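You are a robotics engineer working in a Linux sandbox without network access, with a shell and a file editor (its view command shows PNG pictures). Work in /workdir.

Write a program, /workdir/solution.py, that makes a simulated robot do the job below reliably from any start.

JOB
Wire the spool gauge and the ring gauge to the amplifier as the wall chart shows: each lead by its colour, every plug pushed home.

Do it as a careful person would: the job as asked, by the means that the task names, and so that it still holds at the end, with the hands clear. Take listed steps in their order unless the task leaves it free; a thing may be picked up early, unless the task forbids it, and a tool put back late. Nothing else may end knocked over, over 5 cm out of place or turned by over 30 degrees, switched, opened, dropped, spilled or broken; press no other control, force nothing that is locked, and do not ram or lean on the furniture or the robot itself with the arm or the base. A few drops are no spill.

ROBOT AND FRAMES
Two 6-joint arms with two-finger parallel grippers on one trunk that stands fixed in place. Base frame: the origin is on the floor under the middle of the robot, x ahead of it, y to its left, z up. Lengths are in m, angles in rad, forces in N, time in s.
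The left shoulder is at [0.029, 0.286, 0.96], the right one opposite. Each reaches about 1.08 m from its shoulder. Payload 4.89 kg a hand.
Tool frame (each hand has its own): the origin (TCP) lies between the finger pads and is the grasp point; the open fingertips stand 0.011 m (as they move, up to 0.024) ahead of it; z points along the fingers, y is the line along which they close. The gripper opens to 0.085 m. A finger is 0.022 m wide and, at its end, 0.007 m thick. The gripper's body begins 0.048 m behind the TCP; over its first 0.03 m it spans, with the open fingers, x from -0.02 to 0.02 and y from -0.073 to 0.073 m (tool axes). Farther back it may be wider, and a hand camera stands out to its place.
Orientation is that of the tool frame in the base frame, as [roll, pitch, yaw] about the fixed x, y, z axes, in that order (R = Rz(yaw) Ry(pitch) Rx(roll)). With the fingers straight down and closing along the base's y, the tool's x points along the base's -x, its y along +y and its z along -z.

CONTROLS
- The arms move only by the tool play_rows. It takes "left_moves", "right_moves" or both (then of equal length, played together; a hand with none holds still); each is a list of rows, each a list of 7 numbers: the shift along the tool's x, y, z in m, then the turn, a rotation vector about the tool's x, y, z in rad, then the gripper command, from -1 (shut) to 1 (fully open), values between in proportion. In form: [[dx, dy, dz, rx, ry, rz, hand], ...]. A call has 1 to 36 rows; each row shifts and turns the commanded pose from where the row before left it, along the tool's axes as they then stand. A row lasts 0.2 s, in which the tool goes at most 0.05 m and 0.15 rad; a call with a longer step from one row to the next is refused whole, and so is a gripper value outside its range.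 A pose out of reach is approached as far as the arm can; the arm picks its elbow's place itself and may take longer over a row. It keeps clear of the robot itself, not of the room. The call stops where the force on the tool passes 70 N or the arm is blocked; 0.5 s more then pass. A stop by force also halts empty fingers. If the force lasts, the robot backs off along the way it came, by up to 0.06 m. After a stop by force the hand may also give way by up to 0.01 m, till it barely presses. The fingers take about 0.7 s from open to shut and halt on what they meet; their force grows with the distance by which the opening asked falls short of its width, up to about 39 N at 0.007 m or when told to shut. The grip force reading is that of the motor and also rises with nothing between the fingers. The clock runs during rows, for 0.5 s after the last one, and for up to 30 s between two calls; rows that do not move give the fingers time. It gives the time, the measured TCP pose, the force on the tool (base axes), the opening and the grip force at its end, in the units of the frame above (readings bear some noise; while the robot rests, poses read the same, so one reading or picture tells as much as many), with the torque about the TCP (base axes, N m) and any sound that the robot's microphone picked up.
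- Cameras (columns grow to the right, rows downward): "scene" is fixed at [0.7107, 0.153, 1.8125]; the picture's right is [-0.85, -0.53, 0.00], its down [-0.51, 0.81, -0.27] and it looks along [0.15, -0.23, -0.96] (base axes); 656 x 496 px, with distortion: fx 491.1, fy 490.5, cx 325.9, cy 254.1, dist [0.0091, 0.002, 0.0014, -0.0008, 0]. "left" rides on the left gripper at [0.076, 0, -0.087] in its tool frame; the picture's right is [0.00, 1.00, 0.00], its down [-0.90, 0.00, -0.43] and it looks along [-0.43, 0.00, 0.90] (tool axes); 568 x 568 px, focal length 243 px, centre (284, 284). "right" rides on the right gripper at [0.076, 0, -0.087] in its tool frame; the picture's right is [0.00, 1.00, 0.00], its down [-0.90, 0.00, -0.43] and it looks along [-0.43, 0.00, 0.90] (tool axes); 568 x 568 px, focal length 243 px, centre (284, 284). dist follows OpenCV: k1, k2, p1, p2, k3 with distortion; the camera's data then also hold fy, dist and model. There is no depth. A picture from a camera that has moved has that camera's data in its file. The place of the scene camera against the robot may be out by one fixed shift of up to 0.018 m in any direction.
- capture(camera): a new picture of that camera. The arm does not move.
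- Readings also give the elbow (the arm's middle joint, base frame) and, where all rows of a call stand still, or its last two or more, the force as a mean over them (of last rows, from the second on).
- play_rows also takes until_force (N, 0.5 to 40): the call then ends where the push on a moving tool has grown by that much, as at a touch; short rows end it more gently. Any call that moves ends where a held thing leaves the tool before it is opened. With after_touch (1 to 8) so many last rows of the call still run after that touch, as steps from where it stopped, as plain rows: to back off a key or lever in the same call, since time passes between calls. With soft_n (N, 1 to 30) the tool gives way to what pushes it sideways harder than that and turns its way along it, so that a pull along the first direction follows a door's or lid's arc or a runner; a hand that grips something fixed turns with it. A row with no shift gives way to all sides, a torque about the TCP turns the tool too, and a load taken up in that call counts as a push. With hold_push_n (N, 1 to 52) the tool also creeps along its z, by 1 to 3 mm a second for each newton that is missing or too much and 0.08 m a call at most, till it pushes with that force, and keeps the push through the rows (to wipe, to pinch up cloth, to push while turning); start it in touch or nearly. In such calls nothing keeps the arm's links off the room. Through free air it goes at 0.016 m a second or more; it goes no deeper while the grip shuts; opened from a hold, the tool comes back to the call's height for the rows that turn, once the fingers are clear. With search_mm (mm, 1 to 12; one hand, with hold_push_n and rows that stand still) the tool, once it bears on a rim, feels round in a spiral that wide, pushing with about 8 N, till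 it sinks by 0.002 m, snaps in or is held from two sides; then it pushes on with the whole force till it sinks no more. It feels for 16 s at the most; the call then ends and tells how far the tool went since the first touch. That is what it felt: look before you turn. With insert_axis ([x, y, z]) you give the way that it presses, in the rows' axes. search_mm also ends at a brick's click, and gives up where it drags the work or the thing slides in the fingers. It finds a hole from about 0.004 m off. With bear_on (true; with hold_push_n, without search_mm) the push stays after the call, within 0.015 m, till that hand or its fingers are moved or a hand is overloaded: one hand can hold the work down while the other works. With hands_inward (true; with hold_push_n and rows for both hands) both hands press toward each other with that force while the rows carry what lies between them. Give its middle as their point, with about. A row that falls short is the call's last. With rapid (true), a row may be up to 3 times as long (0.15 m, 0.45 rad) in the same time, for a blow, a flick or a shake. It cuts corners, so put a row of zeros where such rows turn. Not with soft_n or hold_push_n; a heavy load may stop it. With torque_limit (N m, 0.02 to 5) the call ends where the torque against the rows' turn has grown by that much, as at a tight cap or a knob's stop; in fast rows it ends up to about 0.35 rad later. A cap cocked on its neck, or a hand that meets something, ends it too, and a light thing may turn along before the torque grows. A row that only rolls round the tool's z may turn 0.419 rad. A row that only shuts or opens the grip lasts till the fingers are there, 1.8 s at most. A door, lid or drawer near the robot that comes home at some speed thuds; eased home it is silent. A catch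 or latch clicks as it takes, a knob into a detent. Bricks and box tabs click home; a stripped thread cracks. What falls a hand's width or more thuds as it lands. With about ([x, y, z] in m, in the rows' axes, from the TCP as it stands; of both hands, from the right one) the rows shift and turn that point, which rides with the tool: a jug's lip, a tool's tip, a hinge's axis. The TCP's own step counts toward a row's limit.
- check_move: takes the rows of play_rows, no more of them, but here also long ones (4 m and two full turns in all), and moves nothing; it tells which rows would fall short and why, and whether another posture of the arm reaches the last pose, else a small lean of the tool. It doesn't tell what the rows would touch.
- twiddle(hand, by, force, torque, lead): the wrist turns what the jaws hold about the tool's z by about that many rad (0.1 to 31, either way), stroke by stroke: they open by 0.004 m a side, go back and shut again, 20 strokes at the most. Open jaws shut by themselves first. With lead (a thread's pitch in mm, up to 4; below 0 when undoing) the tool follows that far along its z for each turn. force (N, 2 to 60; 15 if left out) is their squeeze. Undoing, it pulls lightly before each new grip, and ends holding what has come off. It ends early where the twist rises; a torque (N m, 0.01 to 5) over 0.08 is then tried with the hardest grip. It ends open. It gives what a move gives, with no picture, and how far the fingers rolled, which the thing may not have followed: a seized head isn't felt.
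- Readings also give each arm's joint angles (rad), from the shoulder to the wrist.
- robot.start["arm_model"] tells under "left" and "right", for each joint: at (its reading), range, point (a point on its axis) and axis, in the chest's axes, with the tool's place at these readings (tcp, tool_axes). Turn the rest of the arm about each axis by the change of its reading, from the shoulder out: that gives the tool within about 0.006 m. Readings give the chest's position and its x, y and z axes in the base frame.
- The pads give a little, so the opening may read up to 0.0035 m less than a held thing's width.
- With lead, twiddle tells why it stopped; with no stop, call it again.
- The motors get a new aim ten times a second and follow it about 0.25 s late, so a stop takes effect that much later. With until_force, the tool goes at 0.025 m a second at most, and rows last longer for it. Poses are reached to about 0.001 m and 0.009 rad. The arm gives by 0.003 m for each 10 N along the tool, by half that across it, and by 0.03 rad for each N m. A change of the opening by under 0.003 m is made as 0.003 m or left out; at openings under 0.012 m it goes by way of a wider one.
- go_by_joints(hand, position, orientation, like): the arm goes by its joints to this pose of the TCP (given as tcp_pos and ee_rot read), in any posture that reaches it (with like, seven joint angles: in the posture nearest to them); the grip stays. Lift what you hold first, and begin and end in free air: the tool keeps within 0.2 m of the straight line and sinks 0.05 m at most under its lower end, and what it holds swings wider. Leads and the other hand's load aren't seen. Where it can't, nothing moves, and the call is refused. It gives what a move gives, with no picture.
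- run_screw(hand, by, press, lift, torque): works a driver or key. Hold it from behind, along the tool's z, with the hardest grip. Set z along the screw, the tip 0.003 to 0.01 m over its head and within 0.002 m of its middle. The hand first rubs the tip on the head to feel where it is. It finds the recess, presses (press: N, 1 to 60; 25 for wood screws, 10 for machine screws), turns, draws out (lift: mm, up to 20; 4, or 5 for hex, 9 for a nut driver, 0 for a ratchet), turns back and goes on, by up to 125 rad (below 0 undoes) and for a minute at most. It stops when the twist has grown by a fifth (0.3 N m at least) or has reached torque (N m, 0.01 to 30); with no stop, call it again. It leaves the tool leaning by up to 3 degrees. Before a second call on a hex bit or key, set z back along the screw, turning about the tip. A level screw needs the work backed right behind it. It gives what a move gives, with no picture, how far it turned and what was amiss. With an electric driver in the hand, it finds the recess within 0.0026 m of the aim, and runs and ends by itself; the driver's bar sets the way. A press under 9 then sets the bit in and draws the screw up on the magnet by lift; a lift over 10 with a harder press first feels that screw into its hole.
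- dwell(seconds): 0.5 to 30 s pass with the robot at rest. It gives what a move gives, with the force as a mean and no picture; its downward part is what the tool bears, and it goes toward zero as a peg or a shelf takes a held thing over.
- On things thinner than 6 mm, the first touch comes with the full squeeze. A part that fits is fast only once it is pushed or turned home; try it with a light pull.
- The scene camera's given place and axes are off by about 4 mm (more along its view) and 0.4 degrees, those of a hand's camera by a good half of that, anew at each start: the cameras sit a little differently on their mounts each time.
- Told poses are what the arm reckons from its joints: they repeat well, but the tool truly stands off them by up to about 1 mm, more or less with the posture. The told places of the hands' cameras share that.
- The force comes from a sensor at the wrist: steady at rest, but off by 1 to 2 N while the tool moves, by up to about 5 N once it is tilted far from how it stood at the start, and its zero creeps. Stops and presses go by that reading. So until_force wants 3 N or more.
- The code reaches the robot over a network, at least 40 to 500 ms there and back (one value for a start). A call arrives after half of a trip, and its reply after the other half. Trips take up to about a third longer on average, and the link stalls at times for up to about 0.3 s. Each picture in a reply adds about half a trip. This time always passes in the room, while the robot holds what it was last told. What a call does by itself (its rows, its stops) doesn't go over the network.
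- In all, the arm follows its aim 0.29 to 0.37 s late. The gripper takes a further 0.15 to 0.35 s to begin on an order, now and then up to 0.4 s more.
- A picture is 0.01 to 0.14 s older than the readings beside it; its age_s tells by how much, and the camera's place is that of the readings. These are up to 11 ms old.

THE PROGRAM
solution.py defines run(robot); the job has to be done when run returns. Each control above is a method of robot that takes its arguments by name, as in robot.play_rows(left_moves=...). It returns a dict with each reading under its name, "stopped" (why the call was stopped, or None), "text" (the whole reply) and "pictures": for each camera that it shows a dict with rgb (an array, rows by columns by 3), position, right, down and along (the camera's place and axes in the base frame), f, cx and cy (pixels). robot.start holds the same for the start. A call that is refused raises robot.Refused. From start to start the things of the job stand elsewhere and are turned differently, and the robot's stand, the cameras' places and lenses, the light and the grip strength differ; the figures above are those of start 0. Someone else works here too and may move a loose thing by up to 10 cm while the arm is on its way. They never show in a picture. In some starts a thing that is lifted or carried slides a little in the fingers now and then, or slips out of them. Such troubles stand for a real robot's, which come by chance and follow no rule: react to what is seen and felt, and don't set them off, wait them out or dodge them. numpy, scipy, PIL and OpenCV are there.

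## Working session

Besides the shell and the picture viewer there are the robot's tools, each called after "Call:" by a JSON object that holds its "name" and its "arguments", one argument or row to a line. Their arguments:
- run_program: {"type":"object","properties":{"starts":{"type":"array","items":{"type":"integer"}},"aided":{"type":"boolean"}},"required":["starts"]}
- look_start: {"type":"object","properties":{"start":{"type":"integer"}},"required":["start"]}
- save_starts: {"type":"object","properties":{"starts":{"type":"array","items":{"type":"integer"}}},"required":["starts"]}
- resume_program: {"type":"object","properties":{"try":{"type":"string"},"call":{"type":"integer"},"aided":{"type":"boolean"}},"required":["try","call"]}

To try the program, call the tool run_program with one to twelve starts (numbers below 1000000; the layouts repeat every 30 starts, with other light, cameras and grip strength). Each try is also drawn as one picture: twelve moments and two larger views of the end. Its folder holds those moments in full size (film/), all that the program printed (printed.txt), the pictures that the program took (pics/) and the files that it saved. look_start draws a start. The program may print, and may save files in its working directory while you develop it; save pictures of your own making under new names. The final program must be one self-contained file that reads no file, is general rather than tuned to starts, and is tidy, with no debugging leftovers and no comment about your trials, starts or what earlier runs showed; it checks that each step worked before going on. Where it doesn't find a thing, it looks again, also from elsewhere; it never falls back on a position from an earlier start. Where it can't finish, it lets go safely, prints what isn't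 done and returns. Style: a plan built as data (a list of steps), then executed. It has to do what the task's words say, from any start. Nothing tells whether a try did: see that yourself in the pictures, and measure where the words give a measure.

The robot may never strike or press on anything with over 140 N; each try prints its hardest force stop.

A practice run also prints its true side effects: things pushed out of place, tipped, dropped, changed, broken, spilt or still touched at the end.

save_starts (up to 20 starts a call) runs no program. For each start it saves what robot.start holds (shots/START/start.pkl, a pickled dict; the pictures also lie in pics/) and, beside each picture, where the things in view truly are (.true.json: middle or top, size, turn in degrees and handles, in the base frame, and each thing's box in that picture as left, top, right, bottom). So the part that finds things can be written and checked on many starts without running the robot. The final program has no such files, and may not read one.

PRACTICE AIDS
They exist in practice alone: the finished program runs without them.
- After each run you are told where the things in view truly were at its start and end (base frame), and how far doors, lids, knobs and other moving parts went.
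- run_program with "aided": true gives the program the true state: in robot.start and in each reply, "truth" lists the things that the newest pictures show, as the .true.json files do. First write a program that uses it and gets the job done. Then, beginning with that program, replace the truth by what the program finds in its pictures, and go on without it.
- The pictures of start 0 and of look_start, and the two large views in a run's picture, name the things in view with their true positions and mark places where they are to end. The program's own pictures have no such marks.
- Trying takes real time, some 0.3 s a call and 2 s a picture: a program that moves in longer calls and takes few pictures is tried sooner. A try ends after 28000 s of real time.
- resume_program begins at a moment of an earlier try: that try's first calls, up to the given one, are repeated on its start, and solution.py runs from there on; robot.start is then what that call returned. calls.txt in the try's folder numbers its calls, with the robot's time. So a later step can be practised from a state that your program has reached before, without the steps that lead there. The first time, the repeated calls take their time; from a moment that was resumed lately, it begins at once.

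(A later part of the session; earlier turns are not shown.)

Call:
{"name": "run_program", "arguments": {
  "starts": [120,123,126,128,130,135,141,144,145,147,148,149],
  "aided": false
}}

```text
start 120: the program ran to its end; ended at 573 s after 334 calls; force stops 0; side effects: none; picture: runs/024_start120/film.png
truly, at the start (base frame, m): yellow lead middle [0.664, 0.261, 0.743]; yellow plug middle [0.775, 0.254, 0.746], turned 74.0 degrees; yellow plug middle [0.762, 0.208, 0.746], turned 74.0 degrees; red lead middle [0.644, 0.103, 0.743]; red plug middle [0.751, 0.135, 0.746], turned 94.0 degrees; red plug middle [0.755, 0.087, 0.746], turned 94.0 degrees; blue lead middle [0.694, 0.015, 0.743]; blue plug middle [0.806, 0.022, 0.746], turned 81.0 degrees; blue plug middle [0.799, -0.025, 0.746], turned 81.0 degrees; white lead middle [0.628, -0.123, 0.743]; white plug middle [0.739, -0.111, 0.746], turned 84.0 degrees; white plug middle [0.734, -0.158, 0.746], turned 84.0 degrees; green lead middle [0.643, -0.283, 0.743]; green plug middle [0.744, -0.235, 0.746], turned 103.0 degrees; green plug middle [0.755, -0.282, 0.746], turned 103.0 degrees; brass end stop middle [0.72, -0.375, 0.758], turned -90.0 degrees
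truly, at the end (base frame, m): yellow lead middle [0.74, 0.065, 0.759]; yellow plug middle [0.837, 0.175, 0.772], turned 90.0 degrees; yellow plug middle [0.837, -0.045, 0.772], turned 89.0 degrees; red lead middle [0.74, 0.107, 0.759]; red plug middle [0.837, 0.217, 0.772], turned 90.0 degrees; red plug middle [0.837, -0.003, 0.772], turned 90.0 degrees; blue lead middle [0.729, 0.084, 0.754]; blue plug middle [0.837, 0.133, 0.772], turned 90.0 degrees; blue plug middle [0.837, 0.039, 0.772], turned 90.0 degrees; white lead middle [0.735, -0.179, 0.759]; white plug middle [0.837, -0.087, 0.772], turned 90.0 degrees; white plug middle [0.837, -0.272, 0.772], turned 90.0 degrees; green lead middle [0.729, -0.177, 0.755]; green plug middle [0.837, -0.129, 0.772], turned 90.0 degrees; green plug middle [0.837, -0.228, 0.772], turned 90.0 degrees; vee block middle [0.68, -0.43, 0.758], turned -90.0 degrees
All ten plugs are home.

start 123: the program ran to its end; ended at 615 s after 337 calls; force stops 0; side effects: none; picture: runs/024_start123/film.png
truly, at the start (base frame, m): yellow lead middle [0.636, 0.311, 0.744]; yellow plug middle [0.728, 0.374, 0.746], turned 109.0 degrees; yellow plug middle [0.747, 0.329, 0.747], turned 111.0 degrees; red lead middle [0.668, 0.287, 0.743]; red plug middle [0.78, 0.279, 0.746], turned 73.0 degrees; red plug middle [0.766, 0.232, 0.746], turned 77.0 degrees; blue lead middle [0.682, 0.152, 0.743]; blue plug middle [0.788, 0.19, 0.746], turned 98.0 degrees; blue plug middle [0.794, 0.143, 0.746], turned 98.0 degrees; white lead middle [0.638, -0.028, 0.743]; white plug middle [0.738, 0.022, 0.746], turned 104.0 degrees; white plug middle [0.749, -0.017, 0.747], turned 107.0 degrees; green lead middle [0.657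, -0.062, 0.744]; green plug middle [0.767, -0.099, 0.746], turned 60.0 degrees; green plug middle [0.733, -0.139, 0.746], turned 61.0 degrees; vee block middle [0.68, -0.28, 0.758], turned -90.0 degrees
truly, at the end (base frame, m): yellow lead middle [0.74, 0.215, 0.758]; yellow plug middle [0.837, 0.325, 0.772], turned 90.0 degrees; yellow plug middle [0.837, 0.105, 0.772], turned 90.0 degrees; red lead middle [0.74, 0.257, 0.758]; red plug middle [0.837, 0.367, 0.772], turned 90.0 degrees; red plug middle [0.837, 0.147, 0.772], turned 90.0 degrees; blue lead middle [0.729, 0.235, 0.754]; blue plug middle [0.837, 0.283, 0.772], turned 90.0 degrees; blue plug middle [0.837, 0.189, 0.772], turned 90.0 degrees; white lead middle [0.736, -0.029, 0.756]; white plug middle [0.837, 0.063, 0.772], turned 90.0 degrees; white plug middle [0.837, -0.122, 0.772], turned 90.0 degrees; green lead middle [0.729, -0.03, 0.755]; green plug middle [0.837, 0.021, 0.772], turned 90.0 degrees; green plug middle [0.837, -0.078, 0.772], turned 90.0 degrees; test shaft middle [0.665, -0.405, 0.765], turned 180.0 degrees
All ten plugs are home.

start 126: the program ran to its end; ended at 659 s after 334 calls; force stops 0; side effects: none; picture: runs/024_start126/film.png
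truly, at the start (base frame, m): yellow lead middle [0.657, 0.261, 0.743]; yellow plug middle [0.768, 0.268, 0.746], turned 81.0 degrees; yellow plug middle [0.761, 0.22, 0.746], turned 81.0 degrees; red lead middle [0.591, 0.113, 0.743]; red plug middle [0.702, 0.125, 0.746], turned 84.0 degrees; red plug middle [0.697, 0.078, 0.746], turned 84.0 degrees; blue lead middle [0.684, -0.031, 0.743]; blue plug middle [0.783, 0.022, 0.746], turned 106.0 degrees; blue plug middle [0.796, -0.024, 0.746], turned 103.0 degrees; white lead middle [0.619, -0.114, 0.744]; white plug middle [0.718, -0.06, 0.746], turned 107.0 degrees; white plug middle [0.729, -0.107, 0.746], turned 106.0 degrees; green lead middle [0.715, -0.162, 0.743]; green plug middle [0.795, -0.08, 0.746], turned 116.0 degrees; green plug middle [0.816, -0.123, 0.746], turned 116.0 degrees; brass end stop middle [0.72, -0.325, 0.758], turned -90.0 degrees
truly, at the end (base frame, m): yellow lead middle [0.74, 0.115, 0.759]; yellow plug middle [0.837, 0.225, 0.772], turned 90.0 degrees; yellow plug middle [0.837, 0.005, 0.772], turned 90.0 degrees; red lead middle [0.74, 0.157, 0.758]; red plug middle [0.837, 0.267, 0.772], turned 90.0 degrees; red plug middle [0.837, 0.047, 0.772], turned 90.0 degrees; blue lead middle [0.729, 0.137, 0.754]; blue plug middle [0.837, 0.183, 0.772], turned 90.0 degrees; blue plug middle [0.837, 0.089, 0.772], turned 90.0 degrees; white lead middle [0.735, -0.129, 0.758]; white plug middle [0.837, -0.037, 0.772], turned 90.0 degrees; white plug middle [0.837, -0.222, 0.772], turned 90.0 degrees; green lead middle [0.73, -0.14, 0.755]; green plug middle [0.837, -0.079, 0.772], turned 90.0 degrees; green plug middle [0.837, -0.178, 0.772], turned 90.0 degrees; vee block middle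 [0.68, -0.38, 0.758], turned -90.0 degrees
All ten plugs are home.

start 128: the program ran to its end; ended at 625 s after 337 calls; force stops 0; side effects: none; picture: runs/024_start128/film.png
truly, at the start (base frame, m): yellow lead middle [0.586, 0.243, 0.743]; yellow plug middle [0.697, 0.256, 0.746], turned 85.0 degrees; yellow plug middle [0.692, 0.208, 0.746], turned 84.0 degrees; red lead middle [0.611, 0.152, 0.743]; red plug middle [0.717, 0.116, 0.746], turned 59.0 degrees; red plug middle [0.692, 0.075, 0.746], turned 59.0 degrees; blue lead middle [0.716, 0.055, 0.743]; blue plug middle [0.793, 0.141, 0.746], turned 97.0 degrees; blue plug middle [0.8, 0.093, 0.746], turned 97.0 degrees; white lead middle [0.645, -0.063, 0.743]; white plug middle [0.757, -0.063, 0.746], turned 78.0 degrees; white plug middle [0.747, -0.11, 0.746], turned 78.0 degrees; green lead middle [0.615, -0.254, 0.743]; green plug middle [0.714, -0.203, 0.746], turned 105.0 degrees; green plug middle [0.726, -0.25, 0.746], turned 105.0 degrees; brass end stop middle [0.72, -0.325, 0.758], turned -90.0 degrees
truly, at the end (base frame, m): yellow lead middle [0.74, 0.115, 0.758]; yellow plug middle [0.837, 0.225, 0.772], turned 90.0 degrees; yellow plug middle [0.837, 0.005, 0.772], turned 90.0 degrees; red lead middle [0.741, 0.157, 0.756]; red plug middle [0.837, 0.267, 0.772], turned 90.0 degrees; red plug middle [0.837, 0.047, 0.772], turned 90.0 degrees; blue lead middle [0.739, 0.102, 0.755]; blue plug middle [0.837, 0.183, 0.772], turned 90.0 degrees; blue plug middle [0.837, 0.089, 0.772], turned 90.0 degrees; white lead middle [0.735, -0.128, 0.759]; white plug middle [0.837, -0.037, 0.772], turned 90.0 degrees; white plug middle [0.837, -0.222, 0.772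], turned 90.0 degrees; green lead middle [0.729, -0.127, 0.755]; green plug middle [0.837, -0.079, 0.772], turned 90.0 degrees; green plug middle [0.837, -0.178, 0.772], turned 90.0 degrees; vee block middle [0.68, -0.38, 0.758], turned -90.0 degrees
All ten plugs are home.

start 130: the program ran to its end; ended at 622 s after 356 calls; force stops 0; side effects: none; picture: runs/024_start130/film.png
truly, at the start (base frame, m): yellow lead middle [0.746, 0.201, 0.743]; yellow plug middle [0.848, 0.157, 0.746], turned 54.0 degrees; yellow plug middle [0.821, 0.118, 0.746], turned 54.0 degrees; red lead middle [0.706, 0.046, 0.743]; red plug middle [0.815, 0.021, 0.746], turned 64.0 degrees; red plug middle [0.794, -0.023, 0.746], turned 64.0 degrees; blue lead middle [0.71, -0.084, 0.743]; blue plug middle [0.822, -0.084, 0.746], turned 77.0 degrees; blue plug middle [0.811, -0.131, 0.746], turned 78.0 degrees; white lead middle [0.714, -0.225, 0.743]; white plug middle [0.815, -0.177, 0.746], turned 103.0 degrees; white plug middle [0.826, -0.224, 0.746], turned 103.0 degrees; green lead middle [0.703, -0.349, 0.743]; green plug middle [0.8, -0.293, 0.746], turned 107.0 degrees; green plug middle [0.814, -0.339, 0.746], turned 107.0 degrees
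truly, at the end (base frame, m): yellow lead middle [0.79, 0.015, 0.759]; yellow plug middle [0.887, 0.125, 0.772], turned 90.0 degrees; yellow plug middle [0.887, -0.094, 0.772], turned 89.0 degrees; red lead middle [0.79, 0.058, 0.759]; red plug middle [0.887, 0.167, 0.772], turned 90.0 degrees; red plug middle [0.887, -0.053, 0.772], turned 90.0 degrees; blue lead middle [0.779, 0.038, 0.754]; blue plug middle [0.887, 0.083, 0.772], turned 90.0 degrees; blue plug middle [0.887, -0.011, 0.772], turned 90.0 degrees; white lead middle [0.785, -0.228, 0.759]; white plug middle [0.887, -0.137, 0.772], turned 90.0 degrees; white plug middle [0.887, -0.322, 0.772], turned 90.0 degrees; green lead middle [0.78, -0.227, 0.755]; green plug middle [0.887, -0.179, 0.772], turned 90.0 degrees; green plug middle [0.887, -0.278, 0.772], turned 90.0 degrees; vee block middle [0.73, -0.48, 0.758], turned -90.0 degrees
All ten plugs are home.

start 135: the program ran to its end; ended at 589 s after 342 calls; force stops 0; side effects: none; picture: runs/024_start135/film.png
truly, at the start (base frame, m): yellow lead middle [0.602, 0.271, 0.743]; yellow plug middle [0.709, 0.238, 0.746], turned 61.0 degrees; yellow plug middle [0.685, 0.197, 0.746], turned 61.0 degrees; red lead middle [0.66, 0.184, 0.744]; red plug middle [0.766, 0.152, 0.746], turned 61.0 degrees; red plug middle [0.743, 0.11, 0.746], turned 61.0 degrees; blue lead middle [0.642, 0.066, 0.743]; blue plug middle [0.754, 0.061, 0.746], turned 75.0 degrees; blue plug middle [0.742, 0.015, 0.746], turned 75.0 degrees; white lead middle [0.611, -0.05, 0.743]; white plug middle [0.722, -0.044, 0.746], turned 81.0 degrees; white plug middle [0.715, -0.092, 0.746], turned 81.0 degrees; green lead middle [0.691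, -0.262, 0.743]; green plug middle [0.797, -0.227, 0.746], turned 96.0 degrees; green plug middle [0.802, -0.275, 0.746], turned 96.0 degrees; brass end stop middle [0.72, -0.325, 0.758], turned -90.0 degrees
truly, at the end (base frame, m): yellow lead middle [0.741, 0.124, 0.76]; yellow plug middle [0.837, 0.225, 0.772], turned 90.0 degrees; yellow plug middle [0.837, 0.005, 0.772], turned 90.0 degrees; red lead middle [0.741, 0.152, 0.758]; red plug middle [0.837, 0.267, 0.772], turned 91.0 degrees; red plug middle [0.837, 0.047, 0.772], turned 89.0 degrees; blue lead middle [0.729, 0.138, 0.754]; blue plug middle [0.837, 0.183, 0.772], turned 90.0 degrees; blue plug middle [0.837, 0.089, 0.772], turned 90.0 degrees; white lead middle [0.735, -0.129, 0.758]; white plug middle [0.837, -0.037, 0.772], turned 90.0 degrees; white plug middle [0.837, -0.222, 0.772], turned 90.0 degrees; green lead middle [0.729, -0.127, 0.755]; green plug middle [0.837, -0.079, 0.772], turned 90.0 degrees; green plug middle [0.837, -0.178, 0.772], turned 90.0 degrees; vee block middle [0.68, -0.38, 0.758], turned -90.0 degrees
All ten plugs are home.

start 141: the program ran to its end; ended at 617 s after 334 calls; force stops 0; side effects: none; picture: runs/024_start141/film.png
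truly, at the start (base frame, m): yellow lead middle [0.618, 0.259, 0.743]; yellow plug middle [0.73, 0.255, 0.746], turned 76.0 degrees; yellow plug middle [0.718, 0.209, 0.746], turned 76.0 degrees; red lead middle [0.589, 0.09, 0.743]; red plug middle [0.696, 0.122, 0.746], turned 93.0 degrees; red plug middle [0.7, 0.073, 0.747], turned 95.0 degrees; blue lead middle [0.689, 0.062, 0.743]; blue plug middle [0.789, 0.112, 0.746], turned 104.0 degrees; blue plug middle [0.801, 0.065, 0.746], turned 104.0 degrees; white lead middle [0.622, -0.112, 0.743]; white plug middle [0.713, -0.047, 0.746], turned 113.0 degrees; white plug middle [0.732, -0.091, 0.746], turned 113.0 degrees; green lead middle [0.652, -0.288, 0.743]; green plug middle [0.742, -0.222, 0.746], turned 114.0 degrees; green plug middle [0.761, -0.266, 0.746], turned 114.0 degrees; brass end stop middle [0.72, -0.325, 0.758], turned -90.0 degrees
truly, at the end (base frame, m): yellow lead middle [0.74, 0.115, 0.758]; yellow plug middle [0.837, 0.225, 0.772], turned 90.0 degrees; yellow plug middle [0.837, 0.005, 0.772], turned 90.0 degrees; red lead middle [0.74, 0.157, 0.758]; red plug middle [0.837, 0.267, 0.772], turned 90.0 degrees; red plug middle [0.837, 0.047, 0.772], turned 90.0 degrees; blue lead middle [0.729, 0.137, 0.754]; blue plug middle [0.837, 0.183, 0.772], turned 90.0 degrees; blue plug middle [0.837, 0.089, 0.772], turned 90.0 degrees; white lead middle [0.735, -0.129, 0.758]; white plug middle [0.837, -0.037, 0.772], turned 90.0 degrees; white plug middle [0.837, -0.222, 0.772], turned 90.0 degrees; green lead middle [0.729, -0.127, 0.755]; green plug middle [0.837, -0.079, 0.772], turned 90.0 degrees; green plug middle [0.837, -0.178, 0.772], turned 90.0 degrees; vee block middle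 [0.68, -0.38, 0.758], turned -90.0 degrees
All ten plugs are home.

start 144: the program ran to its end; ended at 769 s after 356 calls; force stops 0; side effects: none; picture: runs/024_start144/film.png
truly, at the start (base frame, m): yellow lead middle [0.662, 0.133, 0.744]; yellow plug middle [0.761, 0.188, 0.746], turned 107.0 degrees; yellow plug middle [0.773, 0.141, 0.746], turned 108.0 degrees; red lead middle [0.661, 0.047, 0.744]; red plug middle [0.771, 0.023, 0.746], turned 67.0 degrees; red plug middle [0.75, -0.019, 0.746], turned 63.0 degrees; blue lead middle [0.647, -0.059, 0.743]; blue plug middle [0.756, -0.083, 0.746], turned 65.0 degrees; blue plug middle [0.736, -0.126, 0.746], turned 65.0 degrees; white lead middle [0.679, -0.21, 0.743]; white plug middle [0.79, -0.191, 0.746], turned 88.0 degrees; white plug middle [0.787, -0.239, 0.746], turned 89.0 degrees; green lead middle [0.591, -0.281, 0.743]; green plug middle [0.695, -0.287, 0.746], turned 74.0 degrees; green plug middle [0.7, -0.313, 0.746], turned 80.0 degrees; vee block middle [0.68, -0.48, 0.758], turned -90.0 degrees
truly, at the end (base frame, m): yellow lead middle [0.741, 0.019, 0.759]; yellow plug middle [0.837, 0.125, 0.772], turned 90.0 degrees; yellow plug middle [0.837, -0.095, 0.772], turned 89.0 degrees; red lead middle [0.742, 0.053, 0.757]; red plug middle [0.837, 0.167, 0.772], turned 91.0 degrees; red plug middle [0.837, -0.053, 0.772], turned 90.0 degrees; blue lead middle [0.73, 0.034, 0.753]; blue plug middle [0.837, 0.083, 0.772], turned 90.0 degrees; blue plug middle [0.837, -0.011, 0.772], turned 90.0 degrees; white lead middle [0.735, -0.228, 0.758]; white plug middle [0.837, -0.137, 0.772], turned 90.0 degrees; white plug middle [0.837, -0.322, 0.772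], turned 90.0 degrees; green lead middle [0.73, -0.227, 0.755]; green plug middle [0.837, -0.179, 0.772], turned 90.0 degrees; green plug middle [0.837, -0.278, 0.772], turned 90.0 degrees; brass end stop middle [0.72, -0.425, 0.758], turned -90.0 degrees
All ten plugs are home.

start 145: the program ran to its end; ended at 642 s after 338 calls; force stops 0; side effects: none; picture: runs/024_start145/film.png
truly, at the start (base frame, m): yellow lead middle [0.62, 0.289, 0.743]; yellow plug middle [0.732, 0.291, 0.746], turned 79.0 degrees; yellow plug middle [0.722, 0.244, 0.746], turned 79.0 degrees; red lead middle [0.679, 0.19, 0.743]; red plug middle [0.791, 0.196, 0.746], turned 80.0 degrees; red plug middle [0.783, 0.148, 0.746], turned 80.0 degrees; blue lead middle [0.658, 0.06, 0.743]; blue plug middle [0.77, 0.065, 0.746], turned 80.0 degrees; blue plug middle [0.762, 0.018, 0.746], turned 80.0 degrees; white lead middle [0.7, -0.117, 0.743]; white plug middle [0.786, -0.045, 0.746], turned 117.0 degrees; white plug middle [0.808, -0.088, 0.746], turned 117.0 degrees; green lead middle [0.7, -0.228, 0.743]; green plug middle [0.796, -0.175, 0.746], turned 111.0 degrees; green plug middle [0.813, -0.22, 0.746], turned 111.0 degrees; brass end stop middle [0.72, -0.275, 0.758], turned -90.0 degrees
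truly, at the end (base frame, m): yellow lead middle [0.74, 0.165, 0.759]; yellow plug middle [0.837, 0.275, 0.772], turned 90.0 degrees; yellow plug middle [0.837, 0.055, 0.772], turned 90.0 degrees; red lead middle [0.74, 0.207, 0.759]; red plug middle [0.837, 0.317, 0.772], turned 90.0 degrees; red plug middle [0.837, 0.097, 0.772], turned 90.0 degrees; blue lead middle [0.729, 0.187, 0.754]; blue plug middle [0.837, 0.233, 0.772], turned 90.0 degrees; blue plug middle [0.837, 0.139, 0.772], turned 90.0 degrees; white lead middle [0.735, -0.078, 0.759]; white plug middle [0.837, 0.013, 0.772], turned 91.0 degrees; white plug middle [0.837, -0.172, 0.772], turned 90.0 degrees; green lead middle [0.73, -0.079, 0.755]; green plug middle [0.837, -0.029, 0.772], turned 90.0 degrees; green plug middle [0.837, -0.128, 0.772], turned 90.0 degrees; vee block middle [0.68, -0.33, 0.758], turned -90.0 degrees
All ten plugs are home.

start 147: the program ran to its end; ended at 746 s after 334 calls; force stops 0; side effects: none; picture: runs/024_start147/film.png
truly, at the start (base frame, m): yellow lead middle [0.612, 0.221, 0.743]; yellow plug middle [0.707, 0.279, 0.746], turned 109.0 degrees; yellow plug middle [0.723, 0.233, 0.746], turned 109.0 degrees; red lead middle [0.636, 0.094, 0.744]; red plug middle [0.727, 0.159, 0.746], turned 114.0 degrees; red plug middle [0.746, 0.115, 0.746], turned 112.0 degrees; blue lead middle [0.621, 0.031, 0.744]; blue plug middle [0.733, 0.027, 0.746], turned 77.0 degrees; blue plug middle [0.721, -0.019, 0.746], turned 76.0 degrees; white lead middle [0.667, -0.075, 0.743]; white plug middle [0.779, -0.076, 0.746], turned 77.0 degrees; white plug middle [0.768, -0.123, 0.746], turned 77.0 degrees; green lead middle [0.614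, -0.243, 0.743]; green plug middle [0.708, -0.182, 0.746], turned 111.0 degrees; green plug middle [0.725, -0.227, 0.746], turned 111.0 degrees; brass end stop middle [0.72, -0.325, 0.758], turned -90.0 degrees
truly, at the end (base frame, m): yellow lead middle [0.74, 0.115, 0.759]; yellow plug middle [0.837, 0.225, 0.772], turned 90.0 degrees; yellow plug middle [0.837, 0.005, 0.772], turned 90.0 degrees; red lead middle [0.741, 0.156, 0.756]; red plug middle [0.837, 0.267, 0.772], turned 91.0 degrees; red plug middle [0.837, 0.047, 0.772], turned 90.0 degrees; blue lead middle [0.729, 0.135, 0.754]; blue plug middle [0.837, 0.183, 0.772], turned 90.0 degrees; blue plug middle [0.837, 0.089, 0.772], turned 90.0 degrees; white lead middle [0.735, -0.129, 0.758]; white plug middle [0.837, -0.037, 0.772], turned 90.0 degrees; white plug middle [0.837, -0.222, 0.772], turned 90.0 degrees; green lead middle [0.729, -0.127, 0.755]; green plug middle [0.837, -0.079, 0.772], turned 90.0 degrees; green plug middle [0.837, -0.178, 0.772], turned 90.0 degrees; vee block middle [0.68, -0.38, 0.758], turned -90.0 degrees
All ten plugs are home.

start 148: the program ran to its end; ended at 615 s after 338 calls; force stops 0; side effects: none; picture: runs/024_start148/film.png
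truly, at the start (base frame, m): yellow lead middle [0.657, 0.26, 0.743]; yellow plug middle [0.766, 0.235, 0.746], turned 65.0 degrees; yellow plug middle [0.745, 0.191, 0.746], turned 65.0 degrees; red lead middle [0.684, 0.159, 0.743]; red plug middle [0.791, 0.126, 0.746], turned 61.0 degrees; red plug middle [0.767, 0.085, 0.746], turned 61.0 degrees; blue lead middle [0.664, -0.046, 0.743]; blue plug middle [0.762, 0.009, 0.746], turned 107.0 degrees; blue plug middle [0.776, -0.037, 0.746], turned 107.0 degrees; white lead middle [0.677, -0.142, 0.745]; white plug middle [0.78, -0.099, 0.746], turned 97.0 degrees; white plug middle [0.786, -0.146, 0.746], turned 97.0 degrees; green lead middle [0.586, -0.144, 0.743]; green plug middle [0.696, -0.162, 0.746], turned 68.0 degrees; green plug middle [0.679, -0.206, 0.746], turned 68.0 degrees; vee block middle [0.68, -0.38, 0.758], turned -90.0 degrees
truly, at the end (base frame, m): yellow lead middle [0.74, 0.115, 0.759]; yellow plug middle [0.837, 0.225, 0.772], turned 90.0 degrees; yellow plug middle [0.837, 0.005, 0.772], turned 90.0 degrees; red lead middle [0.74, 0.157, 0.759]; red plug middle [0.837, 0.267, 0.772], turned 90.0 degrees; red plug middle [0.837, 0.047, 0.772], turned 90.0 degrees; blue lead middle [0.729, 0.137, 0.754]; blue plug middle [0.837, 0.183, 0.772], turned 90.0 degrees; blue plug middle [0.837, 0.089, 0.772], turned 90.0 degrees; white lead middle [0.736, -0.133, 0.758]; white plug middle [0.837, -0.037, 0.772], turned 90.0 degrees; white plug middle [0.837, -0.222, 0.772], turned 90.0 degrees; green lead middle [0.729, -0.127, 0.755]; green plug middle [0.837, -0.079, 0.772], turned 90.0 degrees; green plug middle [0.837, -0.178, 0.772], turned 90.0 degrees; vee block middle [0.68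, -0.38, 0.758], turned -90.0 degrees
All ten plugs are home.

start 149: the program ran to its end; ended at 713 s after 334 calls; force stops 0; side effects: none; picture: runs/024_start149/film.png
truly, at the start (base frame, m): yellow lead middle [0.579, 0.217, 0.743]; yellow plug middle [0.687, 0.248, 0.746], turned 94.0 degrees; yellow plug middle [0.69, 0.2, 0.746], turned 94.0 degrees; red lead middle [0.58, 0.095, 0.743]; red plug middle [0.681, 0.142, 0.746], turned 102.0 degrees; red plug middle [0.691, 0.095, 0.746], turned 102.0 degrees; blue lead middle [0.606, -0.011, 0.743]; blue plug middle [0.72, 0.013, 0.746], turned 92.0 degrees; blue plug middle [0.711, -0.031, 0.746], turned 94.0 degrees; white lead middle [0.629, -0.098, 0.743]; white plug middle [0.737, -0.082, 0.746], turned 86.0 degrees; white plug middle [0.739, -0.126, 0.746], turned 82.0 degrees; green lead middle [0.616, -0.218, 0.743]; green plug middle [0.72, -0.176, 0.746], turned 100.0 degrees; green plug middle [0.728, -0.223, 0.746], turned 100.0 degrees; brass end stop middle [0.67, -0.325, 0.758], turned -90.0 degrees
truly, at the end (base frame, m): yellow lead middle [0.69, 0.115, 0.759]; yellow plug middle [0.787, 0.225, 0.772], turned 90.0 degrees; yellow plug middle [0.787, 0.005, 0.772], turned 90.0 degrees; red lead middle [0.69, 0.156, 0.759]; red plug middle [0.787, 0.267, 0.772], turned 90.0 degrees; red plug middle [0.787, 0.047, 0.772], turned 90.0 degrees; blue lead middle [0.679, 0.135, 0.754]; blue plug middle [0.787, 0.183, 0.772], turned 90.0 degrees; blue plug middle [0.787, 0.089, 0.772], turned 90.0 degrees; white lead middle [0.685, -0.129, 0.759]; white plug middle [0.787, -0.037, 0.772], turned 90.0 degrees; white plug middle [0.787, -0.222, 0.772],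 turned 90.0 degrees; green lead middle [0.679, -0.127, 0.755]; green plug middle [0.787, -0.079, 0.772], turned 90.0 degrees; green plug middle [0.787, -0.178, 0.772], turned 90.0 degrees; vee block middle [0.63, -0.38, 0.758], turned -90.0 degrees
All ten plugs are home.
```

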